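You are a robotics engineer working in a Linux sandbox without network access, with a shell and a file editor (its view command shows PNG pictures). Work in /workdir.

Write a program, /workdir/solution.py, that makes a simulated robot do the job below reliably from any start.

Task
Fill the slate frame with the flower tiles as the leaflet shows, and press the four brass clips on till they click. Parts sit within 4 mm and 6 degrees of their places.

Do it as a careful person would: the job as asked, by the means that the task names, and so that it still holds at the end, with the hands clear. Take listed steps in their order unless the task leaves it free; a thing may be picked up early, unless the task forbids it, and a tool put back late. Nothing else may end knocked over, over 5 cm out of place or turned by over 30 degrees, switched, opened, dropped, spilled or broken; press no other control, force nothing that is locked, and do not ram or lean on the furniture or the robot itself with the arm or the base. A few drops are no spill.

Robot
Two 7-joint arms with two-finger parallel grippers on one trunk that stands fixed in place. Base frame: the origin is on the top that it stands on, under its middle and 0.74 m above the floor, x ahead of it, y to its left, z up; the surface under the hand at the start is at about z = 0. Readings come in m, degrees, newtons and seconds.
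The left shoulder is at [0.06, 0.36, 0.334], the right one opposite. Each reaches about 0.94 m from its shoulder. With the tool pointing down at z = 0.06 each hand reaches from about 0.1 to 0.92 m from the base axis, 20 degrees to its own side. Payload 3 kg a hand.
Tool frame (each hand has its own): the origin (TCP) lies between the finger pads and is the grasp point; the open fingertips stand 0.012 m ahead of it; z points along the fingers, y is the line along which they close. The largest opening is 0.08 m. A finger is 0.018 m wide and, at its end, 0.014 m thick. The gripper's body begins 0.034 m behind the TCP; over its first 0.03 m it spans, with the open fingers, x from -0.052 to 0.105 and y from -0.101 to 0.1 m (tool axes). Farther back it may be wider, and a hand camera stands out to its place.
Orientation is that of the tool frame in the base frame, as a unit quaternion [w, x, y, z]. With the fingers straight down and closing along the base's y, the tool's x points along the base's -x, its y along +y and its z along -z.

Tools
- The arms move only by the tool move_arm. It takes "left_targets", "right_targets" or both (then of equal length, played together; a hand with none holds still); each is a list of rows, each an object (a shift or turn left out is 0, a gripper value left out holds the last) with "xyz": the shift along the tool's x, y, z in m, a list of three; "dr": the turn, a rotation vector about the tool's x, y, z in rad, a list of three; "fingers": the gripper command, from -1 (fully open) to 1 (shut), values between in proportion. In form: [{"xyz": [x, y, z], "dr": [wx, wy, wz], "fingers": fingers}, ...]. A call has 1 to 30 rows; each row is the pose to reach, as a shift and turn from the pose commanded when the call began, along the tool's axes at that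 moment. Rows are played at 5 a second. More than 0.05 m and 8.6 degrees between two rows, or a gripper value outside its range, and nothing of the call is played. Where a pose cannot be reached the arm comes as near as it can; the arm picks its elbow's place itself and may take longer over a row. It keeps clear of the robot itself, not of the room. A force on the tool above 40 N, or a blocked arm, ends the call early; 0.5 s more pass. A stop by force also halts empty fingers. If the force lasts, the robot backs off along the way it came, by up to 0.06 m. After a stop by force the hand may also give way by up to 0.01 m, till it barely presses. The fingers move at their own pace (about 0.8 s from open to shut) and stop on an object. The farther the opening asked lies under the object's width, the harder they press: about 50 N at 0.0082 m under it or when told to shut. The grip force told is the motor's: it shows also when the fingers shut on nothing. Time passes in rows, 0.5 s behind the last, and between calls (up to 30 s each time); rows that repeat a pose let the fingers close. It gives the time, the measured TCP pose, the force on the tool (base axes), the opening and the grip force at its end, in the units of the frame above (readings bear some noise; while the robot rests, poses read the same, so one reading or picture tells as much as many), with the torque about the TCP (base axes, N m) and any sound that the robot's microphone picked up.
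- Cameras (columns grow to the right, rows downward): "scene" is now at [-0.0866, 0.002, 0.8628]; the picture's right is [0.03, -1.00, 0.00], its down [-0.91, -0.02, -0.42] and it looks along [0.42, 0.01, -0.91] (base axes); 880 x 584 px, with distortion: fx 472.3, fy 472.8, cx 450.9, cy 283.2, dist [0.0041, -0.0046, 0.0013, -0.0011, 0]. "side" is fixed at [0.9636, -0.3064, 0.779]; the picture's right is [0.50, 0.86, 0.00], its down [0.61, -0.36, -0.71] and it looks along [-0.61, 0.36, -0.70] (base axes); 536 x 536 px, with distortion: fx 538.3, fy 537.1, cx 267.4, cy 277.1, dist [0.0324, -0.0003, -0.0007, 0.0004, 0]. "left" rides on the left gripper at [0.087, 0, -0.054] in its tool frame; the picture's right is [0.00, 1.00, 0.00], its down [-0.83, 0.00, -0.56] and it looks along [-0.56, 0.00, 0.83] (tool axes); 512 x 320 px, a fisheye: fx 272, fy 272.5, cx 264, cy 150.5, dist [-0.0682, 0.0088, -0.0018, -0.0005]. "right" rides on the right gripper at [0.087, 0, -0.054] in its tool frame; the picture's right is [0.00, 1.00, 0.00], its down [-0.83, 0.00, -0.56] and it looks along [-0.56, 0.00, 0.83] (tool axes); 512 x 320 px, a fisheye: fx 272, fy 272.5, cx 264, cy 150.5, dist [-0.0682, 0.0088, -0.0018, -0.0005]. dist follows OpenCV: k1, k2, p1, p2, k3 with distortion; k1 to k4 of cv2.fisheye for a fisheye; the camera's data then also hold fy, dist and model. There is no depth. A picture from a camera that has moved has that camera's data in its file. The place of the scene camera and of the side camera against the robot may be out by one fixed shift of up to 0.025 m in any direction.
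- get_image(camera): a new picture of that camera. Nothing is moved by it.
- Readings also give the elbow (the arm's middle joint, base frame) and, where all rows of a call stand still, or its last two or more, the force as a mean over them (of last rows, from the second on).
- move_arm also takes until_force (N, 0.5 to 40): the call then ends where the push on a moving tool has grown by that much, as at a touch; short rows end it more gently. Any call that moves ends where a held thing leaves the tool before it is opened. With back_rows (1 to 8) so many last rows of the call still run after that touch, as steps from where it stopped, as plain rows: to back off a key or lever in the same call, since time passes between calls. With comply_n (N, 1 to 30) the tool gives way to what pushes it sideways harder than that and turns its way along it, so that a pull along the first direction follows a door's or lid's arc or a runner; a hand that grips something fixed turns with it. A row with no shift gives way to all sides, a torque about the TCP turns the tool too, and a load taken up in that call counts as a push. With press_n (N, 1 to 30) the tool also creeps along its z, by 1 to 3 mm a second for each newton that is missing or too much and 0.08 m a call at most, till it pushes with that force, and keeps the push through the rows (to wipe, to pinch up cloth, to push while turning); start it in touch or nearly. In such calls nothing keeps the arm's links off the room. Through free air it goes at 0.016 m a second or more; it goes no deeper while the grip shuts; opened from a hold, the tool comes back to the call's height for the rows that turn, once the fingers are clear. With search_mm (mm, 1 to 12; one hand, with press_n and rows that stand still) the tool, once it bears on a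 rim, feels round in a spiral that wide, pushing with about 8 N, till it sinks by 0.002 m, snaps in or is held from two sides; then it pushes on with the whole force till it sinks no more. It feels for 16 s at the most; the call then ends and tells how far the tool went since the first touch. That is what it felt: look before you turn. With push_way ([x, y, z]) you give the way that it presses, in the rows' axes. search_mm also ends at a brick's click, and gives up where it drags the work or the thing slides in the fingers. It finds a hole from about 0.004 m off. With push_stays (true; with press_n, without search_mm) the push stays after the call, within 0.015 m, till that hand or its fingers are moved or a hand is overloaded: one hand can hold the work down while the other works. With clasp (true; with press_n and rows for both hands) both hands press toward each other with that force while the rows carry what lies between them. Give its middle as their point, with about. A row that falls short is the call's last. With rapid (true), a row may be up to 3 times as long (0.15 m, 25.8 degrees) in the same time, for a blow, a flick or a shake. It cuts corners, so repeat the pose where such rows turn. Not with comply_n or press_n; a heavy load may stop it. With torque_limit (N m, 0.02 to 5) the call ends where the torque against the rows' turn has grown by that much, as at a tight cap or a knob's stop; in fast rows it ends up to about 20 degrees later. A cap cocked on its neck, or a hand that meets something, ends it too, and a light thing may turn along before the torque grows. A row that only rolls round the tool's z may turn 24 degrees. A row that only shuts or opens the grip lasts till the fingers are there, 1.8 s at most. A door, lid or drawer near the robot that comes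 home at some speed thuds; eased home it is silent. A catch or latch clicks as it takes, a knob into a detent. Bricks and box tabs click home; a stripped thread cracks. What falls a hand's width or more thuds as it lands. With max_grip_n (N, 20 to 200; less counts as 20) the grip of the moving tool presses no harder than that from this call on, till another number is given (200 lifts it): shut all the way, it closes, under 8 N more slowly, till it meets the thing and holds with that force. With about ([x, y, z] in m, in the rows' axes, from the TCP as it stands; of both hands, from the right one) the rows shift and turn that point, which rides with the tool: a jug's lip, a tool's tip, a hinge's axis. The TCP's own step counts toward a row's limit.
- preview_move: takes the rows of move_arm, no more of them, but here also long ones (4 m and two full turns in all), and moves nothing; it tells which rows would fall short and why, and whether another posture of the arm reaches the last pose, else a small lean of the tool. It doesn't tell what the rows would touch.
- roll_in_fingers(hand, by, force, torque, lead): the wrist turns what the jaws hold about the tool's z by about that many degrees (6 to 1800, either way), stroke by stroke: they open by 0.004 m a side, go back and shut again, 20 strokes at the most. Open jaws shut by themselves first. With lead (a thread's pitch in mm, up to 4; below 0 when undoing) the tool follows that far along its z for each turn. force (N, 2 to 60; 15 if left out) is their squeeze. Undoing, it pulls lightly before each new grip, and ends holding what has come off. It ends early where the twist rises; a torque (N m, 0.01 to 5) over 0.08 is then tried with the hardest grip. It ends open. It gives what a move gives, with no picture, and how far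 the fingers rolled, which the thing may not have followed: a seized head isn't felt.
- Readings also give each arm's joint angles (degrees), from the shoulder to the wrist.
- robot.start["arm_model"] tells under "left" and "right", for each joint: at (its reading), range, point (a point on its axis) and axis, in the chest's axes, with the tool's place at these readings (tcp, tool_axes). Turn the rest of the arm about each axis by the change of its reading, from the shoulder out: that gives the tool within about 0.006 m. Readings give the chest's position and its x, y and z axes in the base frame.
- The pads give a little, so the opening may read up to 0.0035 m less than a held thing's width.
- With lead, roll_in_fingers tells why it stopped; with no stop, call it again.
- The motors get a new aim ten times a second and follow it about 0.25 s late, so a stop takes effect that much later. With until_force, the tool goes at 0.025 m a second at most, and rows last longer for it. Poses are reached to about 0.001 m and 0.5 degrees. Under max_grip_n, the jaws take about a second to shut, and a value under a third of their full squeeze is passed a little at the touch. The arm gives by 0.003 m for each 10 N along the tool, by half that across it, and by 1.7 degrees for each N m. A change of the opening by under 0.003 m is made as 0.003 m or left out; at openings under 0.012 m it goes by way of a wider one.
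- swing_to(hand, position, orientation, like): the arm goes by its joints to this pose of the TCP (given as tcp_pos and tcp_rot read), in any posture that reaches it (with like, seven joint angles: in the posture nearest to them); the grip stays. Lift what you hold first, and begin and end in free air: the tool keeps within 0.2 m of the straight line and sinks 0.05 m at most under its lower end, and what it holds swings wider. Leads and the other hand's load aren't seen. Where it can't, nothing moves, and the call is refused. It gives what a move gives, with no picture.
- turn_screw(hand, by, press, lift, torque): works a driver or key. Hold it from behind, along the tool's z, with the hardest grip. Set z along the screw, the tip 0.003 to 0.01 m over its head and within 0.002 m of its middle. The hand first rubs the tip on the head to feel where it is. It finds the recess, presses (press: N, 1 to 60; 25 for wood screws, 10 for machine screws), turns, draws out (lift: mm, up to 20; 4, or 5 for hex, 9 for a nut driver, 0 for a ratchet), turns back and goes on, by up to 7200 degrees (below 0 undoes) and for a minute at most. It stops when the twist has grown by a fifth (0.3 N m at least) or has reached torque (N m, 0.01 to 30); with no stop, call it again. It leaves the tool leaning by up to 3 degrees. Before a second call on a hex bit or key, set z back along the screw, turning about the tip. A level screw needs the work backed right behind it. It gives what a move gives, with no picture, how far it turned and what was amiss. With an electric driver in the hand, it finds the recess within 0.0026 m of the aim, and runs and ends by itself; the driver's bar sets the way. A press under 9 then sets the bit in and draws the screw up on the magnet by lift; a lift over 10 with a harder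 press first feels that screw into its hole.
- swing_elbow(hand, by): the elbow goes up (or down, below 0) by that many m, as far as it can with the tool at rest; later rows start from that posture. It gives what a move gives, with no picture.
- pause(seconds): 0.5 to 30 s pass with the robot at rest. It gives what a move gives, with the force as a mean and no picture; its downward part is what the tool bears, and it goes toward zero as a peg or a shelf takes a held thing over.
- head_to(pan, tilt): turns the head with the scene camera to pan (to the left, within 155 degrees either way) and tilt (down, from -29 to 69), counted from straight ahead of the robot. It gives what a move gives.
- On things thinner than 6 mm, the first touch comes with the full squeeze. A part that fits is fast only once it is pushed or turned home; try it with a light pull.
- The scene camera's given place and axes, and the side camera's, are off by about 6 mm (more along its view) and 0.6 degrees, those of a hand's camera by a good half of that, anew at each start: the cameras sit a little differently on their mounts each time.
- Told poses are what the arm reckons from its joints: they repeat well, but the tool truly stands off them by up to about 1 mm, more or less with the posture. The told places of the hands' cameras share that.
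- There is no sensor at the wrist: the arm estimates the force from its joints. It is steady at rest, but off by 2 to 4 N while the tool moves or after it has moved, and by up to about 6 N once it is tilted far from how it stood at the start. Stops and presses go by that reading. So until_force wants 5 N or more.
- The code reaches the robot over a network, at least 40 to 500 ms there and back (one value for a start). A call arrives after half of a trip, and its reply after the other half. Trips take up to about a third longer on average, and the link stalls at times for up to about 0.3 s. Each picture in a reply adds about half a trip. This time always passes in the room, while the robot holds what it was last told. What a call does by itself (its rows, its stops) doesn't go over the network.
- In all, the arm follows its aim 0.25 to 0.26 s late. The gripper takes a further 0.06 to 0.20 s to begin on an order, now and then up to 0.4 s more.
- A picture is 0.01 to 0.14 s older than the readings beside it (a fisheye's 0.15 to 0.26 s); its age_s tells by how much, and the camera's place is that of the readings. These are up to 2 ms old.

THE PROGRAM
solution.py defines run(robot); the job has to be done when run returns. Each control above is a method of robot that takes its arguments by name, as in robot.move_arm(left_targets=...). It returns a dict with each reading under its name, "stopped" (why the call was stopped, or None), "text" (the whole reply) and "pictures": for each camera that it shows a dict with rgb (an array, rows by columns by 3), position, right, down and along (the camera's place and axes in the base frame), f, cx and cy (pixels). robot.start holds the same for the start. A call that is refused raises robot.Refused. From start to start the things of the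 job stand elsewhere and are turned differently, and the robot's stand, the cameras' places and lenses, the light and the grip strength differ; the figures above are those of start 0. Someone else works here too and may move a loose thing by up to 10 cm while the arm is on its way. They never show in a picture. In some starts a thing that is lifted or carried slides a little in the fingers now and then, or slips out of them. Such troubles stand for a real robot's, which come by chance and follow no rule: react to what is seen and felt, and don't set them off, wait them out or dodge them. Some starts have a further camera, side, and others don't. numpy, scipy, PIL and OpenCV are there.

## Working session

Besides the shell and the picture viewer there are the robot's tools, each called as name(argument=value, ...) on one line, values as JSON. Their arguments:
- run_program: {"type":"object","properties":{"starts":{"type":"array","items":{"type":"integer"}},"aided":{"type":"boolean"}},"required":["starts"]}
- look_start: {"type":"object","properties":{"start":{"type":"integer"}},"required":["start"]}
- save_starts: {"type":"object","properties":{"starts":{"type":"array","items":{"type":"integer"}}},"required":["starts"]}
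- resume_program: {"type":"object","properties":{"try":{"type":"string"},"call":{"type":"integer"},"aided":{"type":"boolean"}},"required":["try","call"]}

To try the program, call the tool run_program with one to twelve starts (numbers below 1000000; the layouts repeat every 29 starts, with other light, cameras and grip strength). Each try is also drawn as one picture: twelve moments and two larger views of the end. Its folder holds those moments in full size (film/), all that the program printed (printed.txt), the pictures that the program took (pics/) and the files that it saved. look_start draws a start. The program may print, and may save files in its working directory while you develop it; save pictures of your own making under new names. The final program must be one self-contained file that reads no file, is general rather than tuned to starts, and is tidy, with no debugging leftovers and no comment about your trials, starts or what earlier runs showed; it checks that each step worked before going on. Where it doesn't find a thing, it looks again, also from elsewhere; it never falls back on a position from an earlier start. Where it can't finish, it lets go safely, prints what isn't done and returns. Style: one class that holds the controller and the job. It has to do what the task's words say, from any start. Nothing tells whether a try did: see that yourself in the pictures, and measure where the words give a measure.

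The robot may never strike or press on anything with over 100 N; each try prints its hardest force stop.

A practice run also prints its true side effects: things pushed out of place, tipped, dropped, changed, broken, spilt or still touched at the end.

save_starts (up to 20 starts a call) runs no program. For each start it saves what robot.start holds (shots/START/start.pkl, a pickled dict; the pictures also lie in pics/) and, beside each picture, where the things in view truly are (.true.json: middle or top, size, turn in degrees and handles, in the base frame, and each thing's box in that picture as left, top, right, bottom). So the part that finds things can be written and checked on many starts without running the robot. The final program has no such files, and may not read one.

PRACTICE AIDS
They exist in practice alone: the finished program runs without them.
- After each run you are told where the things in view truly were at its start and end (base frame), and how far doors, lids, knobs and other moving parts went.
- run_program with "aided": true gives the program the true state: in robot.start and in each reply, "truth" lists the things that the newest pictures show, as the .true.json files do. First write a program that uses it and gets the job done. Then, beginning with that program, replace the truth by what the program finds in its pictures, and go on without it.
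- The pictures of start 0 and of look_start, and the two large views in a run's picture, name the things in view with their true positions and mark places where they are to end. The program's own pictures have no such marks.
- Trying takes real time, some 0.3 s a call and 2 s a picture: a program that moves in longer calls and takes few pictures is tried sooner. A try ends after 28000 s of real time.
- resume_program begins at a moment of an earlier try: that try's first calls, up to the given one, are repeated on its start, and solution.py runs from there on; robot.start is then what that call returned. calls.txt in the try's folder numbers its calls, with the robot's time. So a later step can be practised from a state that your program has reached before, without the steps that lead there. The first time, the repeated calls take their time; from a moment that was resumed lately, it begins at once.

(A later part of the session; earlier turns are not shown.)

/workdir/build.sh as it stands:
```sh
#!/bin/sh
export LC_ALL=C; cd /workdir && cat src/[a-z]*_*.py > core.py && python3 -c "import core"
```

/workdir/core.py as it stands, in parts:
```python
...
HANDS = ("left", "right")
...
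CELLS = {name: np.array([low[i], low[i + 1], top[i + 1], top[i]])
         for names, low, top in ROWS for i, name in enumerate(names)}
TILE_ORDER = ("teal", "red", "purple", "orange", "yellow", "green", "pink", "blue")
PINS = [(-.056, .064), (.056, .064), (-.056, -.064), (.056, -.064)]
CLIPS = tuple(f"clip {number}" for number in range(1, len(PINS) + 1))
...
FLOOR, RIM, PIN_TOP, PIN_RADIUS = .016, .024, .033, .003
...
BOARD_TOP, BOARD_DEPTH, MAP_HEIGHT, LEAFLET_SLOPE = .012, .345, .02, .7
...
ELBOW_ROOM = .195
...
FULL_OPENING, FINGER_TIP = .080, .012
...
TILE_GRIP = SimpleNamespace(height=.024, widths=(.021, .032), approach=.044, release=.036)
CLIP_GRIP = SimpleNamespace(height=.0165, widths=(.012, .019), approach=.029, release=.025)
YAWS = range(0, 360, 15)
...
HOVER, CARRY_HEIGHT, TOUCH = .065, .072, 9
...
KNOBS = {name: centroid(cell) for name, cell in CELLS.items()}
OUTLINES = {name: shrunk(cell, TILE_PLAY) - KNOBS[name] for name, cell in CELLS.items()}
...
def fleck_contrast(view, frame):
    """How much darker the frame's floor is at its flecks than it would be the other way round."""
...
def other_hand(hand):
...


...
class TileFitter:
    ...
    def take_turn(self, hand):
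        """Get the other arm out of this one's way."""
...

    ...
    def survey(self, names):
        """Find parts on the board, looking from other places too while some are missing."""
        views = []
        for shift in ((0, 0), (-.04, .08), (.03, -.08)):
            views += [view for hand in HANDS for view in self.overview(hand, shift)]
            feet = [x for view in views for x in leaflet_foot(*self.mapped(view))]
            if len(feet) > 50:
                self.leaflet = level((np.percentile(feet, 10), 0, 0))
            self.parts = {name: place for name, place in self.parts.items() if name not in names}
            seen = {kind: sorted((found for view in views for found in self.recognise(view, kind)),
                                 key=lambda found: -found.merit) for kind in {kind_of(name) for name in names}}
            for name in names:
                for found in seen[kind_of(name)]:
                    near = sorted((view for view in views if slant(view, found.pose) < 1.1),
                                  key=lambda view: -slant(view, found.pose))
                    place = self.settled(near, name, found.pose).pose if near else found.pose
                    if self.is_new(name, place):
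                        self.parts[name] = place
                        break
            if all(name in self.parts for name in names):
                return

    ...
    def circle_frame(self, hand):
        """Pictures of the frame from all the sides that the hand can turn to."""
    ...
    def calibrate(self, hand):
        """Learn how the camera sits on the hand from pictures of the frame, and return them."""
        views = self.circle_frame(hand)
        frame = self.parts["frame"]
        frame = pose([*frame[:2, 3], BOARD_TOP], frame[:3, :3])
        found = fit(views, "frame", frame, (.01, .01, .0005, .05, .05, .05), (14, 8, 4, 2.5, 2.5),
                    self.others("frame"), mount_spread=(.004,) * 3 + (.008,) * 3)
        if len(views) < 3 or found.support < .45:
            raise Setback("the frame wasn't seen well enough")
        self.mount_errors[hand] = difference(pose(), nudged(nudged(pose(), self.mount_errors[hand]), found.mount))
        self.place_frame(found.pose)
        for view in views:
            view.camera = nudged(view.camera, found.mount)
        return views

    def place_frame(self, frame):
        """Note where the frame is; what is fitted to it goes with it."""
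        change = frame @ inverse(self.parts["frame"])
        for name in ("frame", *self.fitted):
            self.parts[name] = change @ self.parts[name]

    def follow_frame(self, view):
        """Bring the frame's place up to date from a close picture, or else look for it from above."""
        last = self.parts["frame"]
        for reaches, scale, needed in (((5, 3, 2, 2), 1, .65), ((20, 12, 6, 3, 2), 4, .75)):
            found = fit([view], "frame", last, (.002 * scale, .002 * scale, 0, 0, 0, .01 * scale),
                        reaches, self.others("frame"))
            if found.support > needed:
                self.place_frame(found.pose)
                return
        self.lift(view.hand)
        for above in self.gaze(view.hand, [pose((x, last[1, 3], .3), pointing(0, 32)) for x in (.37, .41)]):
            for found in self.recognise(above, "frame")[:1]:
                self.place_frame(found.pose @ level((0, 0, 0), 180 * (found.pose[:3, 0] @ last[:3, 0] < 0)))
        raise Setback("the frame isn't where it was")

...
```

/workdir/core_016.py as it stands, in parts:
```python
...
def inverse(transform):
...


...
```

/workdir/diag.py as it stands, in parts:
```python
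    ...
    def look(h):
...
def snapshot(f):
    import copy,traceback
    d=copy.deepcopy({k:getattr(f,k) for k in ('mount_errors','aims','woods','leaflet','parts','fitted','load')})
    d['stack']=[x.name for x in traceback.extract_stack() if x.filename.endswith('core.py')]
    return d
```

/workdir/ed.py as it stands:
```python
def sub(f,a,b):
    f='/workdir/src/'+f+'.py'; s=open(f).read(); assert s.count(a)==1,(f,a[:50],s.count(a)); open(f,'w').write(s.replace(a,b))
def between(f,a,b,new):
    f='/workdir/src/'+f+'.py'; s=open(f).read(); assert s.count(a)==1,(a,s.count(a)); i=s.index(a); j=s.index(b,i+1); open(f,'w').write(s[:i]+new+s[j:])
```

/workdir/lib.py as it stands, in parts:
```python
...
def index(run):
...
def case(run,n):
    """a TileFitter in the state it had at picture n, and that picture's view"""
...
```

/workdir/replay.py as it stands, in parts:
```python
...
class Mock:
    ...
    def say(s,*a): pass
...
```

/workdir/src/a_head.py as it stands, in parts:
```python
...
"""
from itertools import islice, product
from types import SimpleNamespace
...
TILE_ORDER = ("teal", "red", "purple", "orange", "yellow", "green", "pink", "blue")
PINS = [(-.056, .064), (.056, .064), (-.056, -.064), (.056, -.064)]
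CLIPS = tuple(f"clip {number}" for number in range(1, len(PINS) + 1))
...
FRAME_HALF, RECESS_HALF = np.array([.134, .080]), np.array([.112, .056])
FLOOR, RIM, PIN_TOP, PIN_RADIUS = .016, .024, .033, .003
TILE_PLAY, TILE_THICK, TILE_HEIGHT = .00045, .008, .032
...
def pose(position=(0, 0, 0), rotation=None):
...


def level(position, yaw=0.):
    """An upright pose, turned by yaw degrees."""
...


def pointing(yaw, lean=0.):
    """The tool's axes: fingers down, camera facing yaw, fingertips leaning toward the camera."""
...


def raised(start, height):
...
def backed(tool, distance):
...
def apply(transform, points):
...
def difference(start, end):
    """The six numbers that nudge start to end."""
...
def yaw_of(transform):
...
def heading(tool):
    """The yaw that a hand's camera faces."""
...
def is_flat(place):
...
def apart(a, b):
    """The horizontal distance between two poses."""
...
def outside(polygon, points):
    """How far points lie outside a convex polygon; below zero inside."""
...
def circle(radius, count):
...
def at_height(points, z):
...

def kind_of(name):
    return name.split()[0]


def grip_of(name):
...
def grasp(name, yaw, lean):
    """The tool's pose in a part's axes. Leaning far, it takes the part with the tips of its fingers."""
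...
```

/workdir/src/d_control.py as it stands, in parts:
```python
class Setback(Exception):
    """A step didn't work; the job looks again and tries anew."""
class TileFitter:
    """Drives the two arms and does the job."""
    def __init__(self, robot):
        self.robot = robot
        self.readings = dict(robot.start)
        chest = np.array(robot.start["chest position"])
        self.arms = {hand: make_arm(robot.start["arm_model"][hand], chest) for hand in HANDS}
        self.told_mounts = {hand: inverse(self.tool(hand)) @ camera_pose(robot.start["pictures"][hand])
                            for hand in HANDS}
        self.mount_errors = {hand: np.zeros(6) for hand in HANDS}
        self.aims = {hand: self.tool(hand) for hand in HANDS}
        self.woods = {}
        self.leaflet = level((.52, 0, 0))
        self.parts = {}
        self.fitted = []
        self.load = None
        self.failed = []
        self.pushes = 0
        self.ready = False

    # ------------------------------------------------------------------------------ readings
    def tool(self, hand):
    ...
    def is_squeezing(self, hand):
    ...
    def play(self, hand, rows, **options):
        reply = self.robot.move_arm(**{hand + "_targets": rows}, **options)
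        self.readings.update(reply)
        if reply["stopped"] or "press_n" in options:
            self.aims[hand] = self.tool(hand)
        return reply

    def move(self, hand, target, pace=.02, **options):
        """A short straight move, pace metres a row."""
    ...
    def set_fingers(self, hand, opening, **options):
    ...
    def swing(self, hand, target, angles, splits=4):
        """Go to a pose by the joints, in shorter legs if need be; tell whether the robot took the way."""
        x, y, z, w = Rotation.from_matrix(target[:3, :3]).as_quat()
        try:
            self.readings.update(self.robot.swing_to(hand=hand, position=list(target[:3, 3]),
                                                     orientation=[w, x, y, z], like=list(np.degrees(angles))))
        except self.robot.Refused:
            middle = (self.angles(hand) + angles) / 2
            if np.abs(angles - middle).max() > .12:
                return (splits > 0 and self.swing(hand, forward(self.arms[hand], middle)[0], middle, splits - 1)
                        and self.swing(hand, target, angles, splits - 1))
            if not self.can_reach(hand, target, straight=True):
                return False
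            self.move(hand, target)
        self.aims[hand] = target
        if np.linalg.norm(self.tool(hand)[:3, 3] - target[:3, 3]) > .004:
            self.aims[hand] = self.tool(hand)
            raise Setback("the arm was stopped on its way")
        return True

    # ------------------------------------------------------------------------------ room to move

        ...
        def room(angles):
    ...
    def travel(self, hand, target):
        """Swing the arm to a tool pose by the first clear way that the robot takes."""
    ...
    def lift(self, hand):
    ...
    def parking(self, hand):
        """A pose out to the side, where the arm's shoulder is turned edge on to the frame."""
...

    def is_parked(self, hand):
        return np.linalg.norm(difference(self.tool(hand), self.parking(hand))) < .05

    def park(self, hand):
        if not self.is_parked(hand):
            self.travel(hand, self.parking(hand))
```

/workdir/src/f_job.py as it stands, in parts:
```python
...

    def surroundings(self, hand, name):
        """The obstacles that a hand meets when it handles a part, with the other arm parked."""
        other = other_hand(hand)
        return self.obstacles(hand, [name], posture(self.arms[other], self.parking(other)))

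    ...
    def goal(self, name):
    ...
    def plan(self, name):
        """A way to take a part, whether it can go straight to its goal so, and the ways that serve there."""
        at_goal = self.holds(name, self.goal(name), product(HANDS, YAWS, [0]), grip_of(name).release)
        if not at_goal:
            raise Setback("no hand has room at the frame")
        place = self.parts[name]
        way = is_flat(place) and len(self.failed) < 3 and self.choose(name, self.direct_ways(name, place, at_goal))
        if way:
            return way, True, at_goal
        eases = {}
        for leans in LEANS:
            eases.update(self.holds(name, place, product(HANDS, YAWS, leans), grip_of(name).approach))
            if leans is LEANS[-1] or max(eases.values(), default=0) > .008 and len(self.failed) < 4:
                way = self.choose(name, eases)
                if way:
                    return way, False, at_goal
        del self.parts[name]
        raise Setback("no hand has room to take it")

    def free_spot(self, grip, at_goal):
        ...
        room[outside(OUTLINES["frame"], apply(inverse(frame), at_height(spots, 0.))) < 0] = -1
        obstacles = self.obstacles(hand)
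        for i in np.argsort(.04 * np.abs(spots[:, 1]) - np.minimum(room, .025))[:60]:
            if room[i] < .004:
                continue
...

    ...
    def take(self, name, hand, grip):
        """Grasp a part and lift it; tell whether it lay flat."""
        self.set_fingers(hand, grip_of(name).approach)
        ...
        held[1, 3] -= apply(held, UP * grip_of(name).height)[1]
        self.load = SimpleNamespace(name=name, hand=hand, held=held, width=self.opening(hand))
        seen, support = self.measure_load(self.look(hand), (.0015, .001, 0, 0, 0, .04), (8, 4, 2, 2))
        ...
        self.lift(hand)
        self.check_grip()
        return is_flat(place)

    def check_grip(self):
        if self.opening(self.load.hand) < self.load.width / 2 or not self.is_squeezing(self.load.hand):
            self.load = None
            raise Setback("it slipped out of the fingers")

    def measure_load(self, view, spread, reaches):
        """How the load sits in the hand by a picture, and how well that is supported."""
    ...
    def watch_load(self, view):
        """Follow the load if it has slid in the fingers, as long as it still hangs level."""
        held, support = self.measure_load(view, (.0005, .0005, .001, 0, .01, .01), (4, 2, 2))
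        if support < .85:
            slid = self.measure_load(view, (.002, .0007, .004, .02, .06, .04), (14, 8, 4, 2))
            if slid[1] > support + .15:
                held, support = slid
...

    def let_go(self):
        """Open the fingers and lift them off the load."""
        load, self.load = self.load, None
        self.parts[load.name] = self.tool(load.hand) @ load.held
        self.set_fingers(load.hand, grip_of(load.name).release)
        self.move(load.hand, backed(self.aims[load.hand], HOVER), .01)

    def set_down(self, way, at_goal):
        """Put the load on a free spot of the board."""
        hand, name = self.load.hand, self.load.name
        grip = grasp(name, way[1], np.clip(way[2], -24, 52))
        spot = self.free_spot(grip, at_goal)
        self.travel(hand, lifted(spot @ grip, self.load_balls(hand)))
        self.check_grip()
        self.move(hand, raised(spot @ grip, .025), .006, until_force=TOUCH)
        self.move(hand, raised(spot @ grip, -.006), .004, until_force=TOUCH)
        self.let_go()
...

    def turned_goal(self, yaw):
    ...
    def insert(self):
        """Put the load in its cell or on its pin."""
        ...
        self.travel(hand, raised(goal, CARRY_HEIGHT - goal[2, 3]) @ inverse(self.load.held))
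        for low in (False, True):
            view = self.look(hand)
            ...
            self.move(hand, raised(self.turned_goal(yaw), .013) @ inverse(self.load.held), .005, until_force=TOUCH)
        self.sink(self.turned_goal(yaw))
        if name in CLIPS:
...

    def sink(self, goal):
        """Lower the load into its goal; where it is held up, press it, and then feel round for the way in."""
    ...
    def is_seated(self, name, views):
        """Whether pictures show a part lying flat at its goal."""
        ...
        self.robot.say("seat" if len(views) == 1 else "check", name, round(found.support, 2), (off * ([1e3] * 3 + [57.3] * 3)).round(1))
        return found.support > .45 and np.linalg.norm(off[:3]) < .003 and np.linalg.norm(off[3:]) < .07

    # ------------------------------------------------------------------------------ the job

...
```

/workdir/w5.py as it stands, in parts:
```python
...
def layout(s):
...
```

```bash
cd /workdir && python3 - <<'E'
from ed import *
# leaflet foot
sub('e_look','np.percentile(feet, 10)','np.median(feet)')
# state
sub('d_control','''        self.pushes = 0
        self.ready = False
''','''        self.frame_axis = np.zeros(3)
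        self.extra_room = 0.
        self.drags = 0
        self.ready = False
''')
sub('d_control','''            self.aims[hand] = self.tool(hand)
            raise Setback("the arm was stopped on its way")
''','''            self.aims[hand] = self.tool(hand)
            self.check_grip()
            raise Setback("the arm was stopped on its way")
''')
between('e_look','    def place_frame(self, frame):','    def follow_frame','''    def place_frame(self, frame):
        """Note where the frame is, the same way round as before; what is fitted to it goes with it."""
        self.parts["frame"] = frame @ level((0, 0, 0), 180 * (frame[:3, 0] @ self.frame_axis < 0))
        self.frame_axis = self.parts["frame"][:3, 0]
        self.parts.update({name: self.goal(name) for name in self.fitted})

''')
sub('e_look','''            if found.support > needed:
                self.place_frame(found.pose)
                return
        self.lift(view.hand)
''','''            if found.support > needed:
                self.place_frame(found.pose)
                return
        self.ready = False
        self.lift(view.hand)
''')
sub('e_look','''                self.place_frame(found.pose @ level((0, 0, 0), 180 * (found.pose[:3, 0] @ last[:3, 0] < 0)))
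''','''                self.place_frame(found.pose)
''')
sub('a_head','''def kind_of(name):''','''def dragged(frame, pin, shift):
    """The frame's pose after one of its pins is pulled a short way; the frame trails behind the pin."""
    lever = frame[:2, :2] @ pin
    angle = np.linalg.det([lever, shift]) / (lever @ lever + FRICTION_RADIUS ** 2)
    return level([*(frame[:2, 3] + lever + shift), BOARD_TOP], yaw_of(frame) + np.degrees(angle)) @ pose([*-pin, 0])


def kind_of(name):''')
sub('a_head','PINS = [(-.056, .064), (.056, .064), (-.056, -.064), (.056, -.064)]','PINS = np.array([(-.056, .064), (.056, .064), (-.056, -.064), (.056, -.064)])')
sub('a_head','FLOOR, RIM, PIN_TOP, PIN_RADIUS = .016, .024, .033, .003','FLOOR, RIM, PIN_TOP, PIN_RADIUS, FRICTION_RADIUS = .016, .024, .033, .003, .085')

F='f_job'
sub(F,'''        if not at_goal:
            raise Setback("no hand has room at the frame")
''','''        if not at_goal:
            self.extra_room += max(0., -self.shortfall(self.parts["frame"])) + .01
            self.ready = False
            raise Setback("no hand has room at the frame")
''')
sub(F,'''        obstacles = self.obstacles(hand)
        for i in np.argsort(.04 * np.abs(spots[:, 1]) - np.minimum(room, .025))[:60]:
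''','''        unsure = (np.linalg.norm(spots - self.load.origin[:2, 3], axis=1) < .06) * (not is_flat(self.load.origin))
        obstacles = self.obstacles(hand)
        for i in np.argsort(.04 * np.abs(spots[:, 1]) + .02 * unsure - np.minimum(room, .025))[:60]:
''')
sub(F,'"""Grasp a part and lift it; tell whether it lay flat."""','"""Grasp a part and lift it."""')
sub(F,'held=held, width=self.opening(hand))','held=held, width=self.opening(hand), origin=place, clings=False)')
sub(F,'''        self.check_grip()
        return is_flat(place)
''','''        self.check_grip()
''')
sub(F,'''        if self.opening(self.load.hand) < self.load.width / 2 or not self.is_squeezing(self.load.hand):
''','''        if self.load and (self.opening(self.load.hand) < self.load.width / 2 or not self.is_squeezing(self.load.hand)):
''')
sub(F,'''        if support < .85:
            slid = self.measure_load(view, (.002, .0007, .004, .02, .06, .04), (14, 8, 4, 2))
''','''        if support < .8:
            slid = self.measure_load(view, (.0015, .0007, .001, .04, .04, .04), (14, 8, 4, 2))
''')
between(F,'    def let_go(self):','    def set_down','''    def let_go(self):
        """Open the fingers and lift them off the load, then shut them to feel whether it has come along."""
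        load, hand, opening = self.load, self.load.hand, grip_of(self.load.name).release
        place = self.tool(hand) @ load.held
        self.set_fingers(hand, opening)
        if load.clings:
            self.move(hand, raised(self.aims[hand], -.01), .002, until_force=TOUCH + 6)
            self.set_fingers(hand, opening + .016)
        self.move(hand, backed(self.aims[hand], HOVER), .01)
        self.set_fingers(hand, 0.)
        if self.opening(hand) > .005:
            load.clings, load.width = True, self.opening(hand)
            raise Setback("it clings to a finger")
        self.load, self.parts[load.name] = None, place

''')
between(F,'''        for low in (False, True):''','''        self.sink(''','''        for high in (True, False):
            view = self.look(hand)
            self.check_grip()
            if high:
                self.watch_load(view)
            self.follow_frame(view)
            self.move(hand, raised(self.turned_goal(yaw), .013) @ inverse(self.load.held), .005, until_force=TOUCH)
''')
sub(F,'return found.support > .45 and np.linalg.norm(off[:3]) < .003 and np.linalg.norm(off[3:]) < .07',
      'return found.support > .6 and np.linalg.norm(off[:3]) < .0032 and np.linalg.norm(off[3:]) < .087')
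s=open('src/f_job.py').read(); i=s.index('    # ------------------------------------------------------------------------------ the job')
open('src/f_job.py','w').write(s[:i]+'''    # ------------------------------------------------------------------------------ the frame

    def shortfall(self, frame):
        """By how much a frame's place is too near to an arm's foot, or so near the board's edge that it may tip."""
        pins = apply(frame, at_height(PINS, RIM))
        goals = apply(frame, at_height([*PINS, *KNOBS.values()], RIM))
        feet = [arm.points[0, :2] for arm in self.arms.values()]
        return self.extra_room + max(ELBOW_ROOM - cdist(goals[:, :2], feet).min(),
                                     self.leaflet[0, 3] - BOARD_DEPTH - (frame[0, 3] + 3 * pins[:, 0].min()) / 4)

    def pulls(self):
        """Straight pulls that bring the frame to a good place, the least first: a pin's number and the frame's end pose."""
        start, found = self.parts["frame"], []
        loose = [place[:3, 3] for name, place in self.parts.items() if name not in ("frame", *self.fitted)]
        for (number, pin), shift in product(enumerate(PINS), circle(.004, 24)):
            end = start
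            for steps in range(50 * (shift @ start[:2, :2] @ pin > 0)):
                end = dragged(end, pin, shift)
                if apply(end, at_height(OUTLINES["frame"], 0.))[:, 0].max() > self.leaflet[0, 3] - .03:
                    break
                if self.shortfall(end) < -.006:
                    shoved = sum(max(0., .035 - outside(OUTLINES["frame"], apply(inverse(end), spot))) for spot in loose)
                    found.append((.004 * steps + .1 * abs(difference(start, end)[5]) + shoved, number, end))
                    break
        return [pull[1:] for pull in sorted(found, key=lambda pull: pull[0])]

    def plan_pull(self):
        """A hand, the tool's pose at a pin or at the clip on it, and its pose at the end of the pull."""
        frame, opening = self.parts["frame"], CLIP_GRIP.approach
        for number, end in self.pulls()[:25]:
            name = CLIPS[number]
            grip = pose([*PINS[number], RIM + (CLIP_GRIP.height if name in self.fitted else FINGER_TIP + .002)])
            options = []
            for hand in HANDS:
                here, there = self.surroundings(hand, name), self.surroundings(hand, "frame", *self.fitted)
                for yaw in YAWS[::2]:
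                    tools = [pose((place @ grip)[:3, 3], pointing(yaw)) for place in (frame, end)]
                    ease = min(self.ease(hand, tools[0], here, opening), self.ease(hand, tools[1], there, opening))
                    across = abs(tools[0][:3, 1] @ (tools[1] - tools[0])[:3, 3]) / apart(*tools)
                    options += [(min(ease, .006) * (1 + across) + ease / 100, hand, *tools)] * bool(ease > .002)
            if options:
                return max(options, key=lambda option: option[0])[1:]
        raise Setback("it can't be pulled to a better place")

    def pull_frame(self):
        """Take the frame by a pin and slide it to where both the hands and the frame have room."""
        self.drags += 1
        hand, start, end = self.plan_pull()
        frame = self.parts["frame"]
        self.take_turn(hand)
        self.set_fingers(hand, CLIP_GRIP.approach)
        self.travel(hand, raised(start, HOVER))
        self.follow_frame(self.look(hand))
        start = self.parts["frame"] @ inverse(frame) @ start
        self.move(hand, raised(start, .02), .005, until_force=TOUCH)
        self.move(hand, start, .002, until_force=TOUCH + 3)
        self.set_fingers(hand, 0.)
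        if not .002 < self.opening(hand) < CLIP_GRIP.widths[1]:
            raise Setback("the grasp missed the pin")
        self.move(hand, end, .0025, until_force=32)
        self.set_fingers(hand, CLIP_GRIP.approach)
        self.lift(hand)

    def prepare(self):
        """Find the frame, learn the cameras on it, get it to a good place and find the parts."""
        self.survey(["frame", *self.missing(TILE_ORDER)])
        if "frame" not in self.parts:
            raise Setback("it wasn't found")
        self.place_frame(self.parts["frame"])
        views = [view for hand in HANDS for view in self.calibrate(hand)]
        frame = self.parts["frame"]
        if self.shortfall(frame) > .005 and self.drags < 6:
            self.pull_frame()
            return False
        evidence = np.mean([fleck_contrast(view, frame) for view in views])
        self.robot.say("flecks", evidence, yaw_of(frame))
        if evidence + .02 * frame[0, 1] < 0 and not self.fitted:
            self.frame_axis = -self.frame_axis
            self.place_frame(frame)
        self.survey(self.missing())
        self.ready = True
        return True

    def get_ready(self):
        return self.ready or self.insist("frame", self.prepare, 7)

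    # ------------------------------------------------------------------------------ the job

    def missing(self, names=TILE_ORDER + CLIPS):
        return [name for name in names if name not in self.fitted]

    def fit_part(self, name):
        """One go at bringing a part to its goal, or to a spot from where the next go can; tell whether it is in."""
        if name not in self.parts:
            self.survey(self.missing())
        if name not in self.parts:
            raise Setback("it wasn't found")
        way, direct, at_goal = self.plan(name)
        self.robot.say("plan", name, way, direct)
        hand = way[0]
        self.failed.append(way)
        self.take(name, hand, grasp(name, *way[1:]))
        self.failed = []
        try:
            if direct and is_flat(self.load.origin):
                self.insert()
        except Setback as setback:
            if not self.load:
                raise
            print(f"{name}: {setback}")
            self.lift(hand)
        if self.load:
            self.set_down(way, at_goal)
            return False
        if name in CELLS:
            view = self.look(hand)
            self.follow_frame(view)
            if not self.is_seated(name, [view]):
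                raise Setback("it doesn't lie in its cell")
        self.parts[name] = self.goal(name)
        self.fitted.append(name)
        return True

    def inspect(self):
        """Look at the frame from all round, and strike those parts off that aren't in their places."""
        hand = HANDS[int(self.parts["frame"][1, 3] < 0)]
        self.set_fingers(hand, FULL_OPENING)
        views = self.circle_frame(hand)
        if not views:
            raise Setback("the frame can't be looked at")
        self.follow_frame(views[-1])
        for name in [name for name in self.fitted if not self.is_seated(name, views)]:
            print(f"{name}: it isn't in its place")
            self.fitted.remove(name)
            del self.parts[name]
        return True

    def get_clear(self):
        """Let go of everything without dropping it, and lift both hands."""
        for _ in range(4):
            if self.load:
                hand = self.load.hand
                self.move(hand, raised(self.aims[hand], -self.aims[hand][2, 3]), .004, until_force=TOUCH)
                with suppress(Setback):
                    self.let_go()
        self.load = None
        for hand in HANDS:
            if self.tool(hand)[2, 3] < CARRY_HEIGHT + TILE_GRIP.height - .01:
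                if self.opening(hand) > .002:
                    self.set_fingers(hand, max(self.opening(hand) + .01 * self.is_squeezing(hand), CLIP_GRIP.release))
                self.move(hand, backed(self.aims[hand], .03), .01)
                self.lift(hand)

    def insist(self, label, step, goes):
        """Repeat a step till it tells that it is done, getting clear after each setback."""
        self.failed = []
        for _ in range(goes):
            try:
                if step():
                    return True
            except Setback as setback:
                print(f"{label}: {setback}")
                self.get_clear()
        return False

    def fit_all(self, names):
        """Fit parts one by one and inspect them, in several rounds if need be; tell whether all are in."""
        for _ in range(3):
            for name in self.missing(names):
                self.insist(name, lambda: not self.get_ready() or self.fit_part(name), 10)
                if not self.get_ready():
                    return False
            self.insist("inspection", lambda: not self.get_ready() or self.inspect(), 3)
            if not self.missing(names):
                return True
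        return False

    def run(self):
        for hand in HANDS:
            self.move(hand, raised(self.tool(hand), max(0, .34 - self.tool(hand)[2, 3])), .04)
        if self.get_ready() and self.fit_all(TILE_ORDER):
            self.fit_all(TILE_ORDER + CLIPS)
        for hand in HANDS:
            self.insist(f"{hand} arm", lambda: self.park(hand), 2)
        print("Not done: " + ", ".join(self.missing()) if self.missing() else "All tiles and clips are fitted.")


def run(robot):
    TileFitter(robot).run()
''')
sub(F,'''    def surroundings(self, hand, name):
        """The obstacles that a hand meets when it handles a part, with the other arm parked."""
        other = other_hand(hand)
        return self.obstacles(hand, [name], ''','''    def surroundings(self, hand, *names):
        """The obstacles that a hand meets when it handles some parts, with the other arm parked."""
        other = other_hand(hand)
        return self.obstacles(hand, names, ''')
between('d_control','    def is_parked(self, hand):','''            self.travel(hand, self.parking(hand))''','''    def park(self, hand):
        if np.linalg.norm(difference(self.tool(hand), self.parking(hand))) > .05:
''')
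s=open('src/d_control.py').read(); open('src/d_control.py','w').write(s.rstrip('\n')+'\n        return True\n')
sub('a_head','from itertools import','from contextlib import suppress\nfrom itertools import')
E
./build.sh && tail -8 src/d_control.py && sed -i "s/'parts','fitted','load')/'parts','fitted','load','frame_axis')/" diag.py && cat > z8.py <<'E'
from w5 import *
def show(s,f):
    fr=f.parts['frame']; t=time.time()
    try: h,a,b=f.plan_pull()
    except Setback as e: print(s,e); return
    e=[e for n,e in f.pulls() if np.linalg.norm(apply(e,[*PINS[n],0])[:2]-b[:2,3])<1e-4][0]
    print(s,'short %.0f'%(1e3*f.shortfall(fr)),h,(a[:2,3]*1e3).round(),'pull',((b-a)[:2,3]*1e3).round(),'head %.0f'%heading(a),'frame',((e-fr)[:2,3]*1e3).round(),'%.0f deg %.1fs'%(difference(fr,e)[5]*57.3,time.time()-t))
for s in range(29):
    f=layout(s)
    if f.shortfall(f.parts['frame'])>.005: show(s,f)
f,v=case('025_start21',380); show('moved',f)
E
python3 z8.py
```

```text
        foot = self.arms[hand].points[0] * [1, 1, 0]
        yaw = 130 * np.sign(foot[1])
        return pose(apply(level(foot, yaw), [.41, 0, .26]), pointing(yaw))

    def park(self, hand):
        if np.linalg.norm(difference(self.tool(hand), self.parking(hand))) > .05:
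            self.travel(hand, self.parking(hand))
        return True
8 it can't be pulled to a better place
10 it can't be pulled to a better place
13 short 25 left [280. -42.] pull [ 34. -34.] head 180 frame [ 33. -34.] 0 deg 0.3s
14 it can't be pulled to a better place
21 short 45 left [ 269. -199.] pull [ 77. -21.] head 180 frame [ 66. -34.] 11 deg 0.6s
22 short 39 right [ 323. -168.] pull [ 46. -12.] head 120 frame [ 47. -11.] -1 deg 0.3s
24 short 55 left [267. -11.] pull [66. 38.] head -90 frame [61. 44.] -5 deg 0.3sTraceback (most recent call last):
  File "/workdir/z8.py", line 11, in <module>
    f,v=case('025_start21',380); show('moved',f)
        ~~~~^^^^^^^^^^^^^^^^^^^
  File "/workdir/lib.py", line 41, in case
    c=index(run)[n]; f=TileFitter(NS(start=_C[run][1],say=lambda *a:None))
      ~~~~~~~~~~^^^
KeyError: 380
```

```bash
cd /workdir && ls && wc -l src/*
```

```text
__pycache__
bench.py
build.sh
cal.pkl
cases
core.py
core_016.py
core_025.py
dbg.py
dev.py
diag.py
ed.py
final.sh
flecks.pkl
hard.pkl
kin.py
lib.py
mv.py
oracle.pkl
pics
rec.py
replay.py
runs
shots
show.py
sm.py
snap.py
solution.py
src
start0
t1.py
t2.py
t3.py
t4.py
t5.py
t6.py
t7.py
tiles.pkl
tr.sh
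u1.py
u2.py
u3.py
u4.py
u5.py
u6.py
u7.py
u8.py
u9.py
v
vis.py
w1.py
w2.py
w3.py
w4.py
w5.py
w6.py
w7.py
wrapper.py
x1.py
x2.py
x3.py
x4.py
x5.py
x6.py
x7.py
x8.py
x9.py
y1.py
y2.py
y3.py
y4.py
y5.py
z1.py
z2.py
z3.py
z4.py
z5.py
z6.py
z7.py
z8.py
  221 src/a_head.py
  228 src/b_vision.py
  124 src/bb_find.py
  106 src/c_arm.py
  198 src/d_control.py
  151 src/e_look.py
  444 src/f_job.py
 1472 total
```

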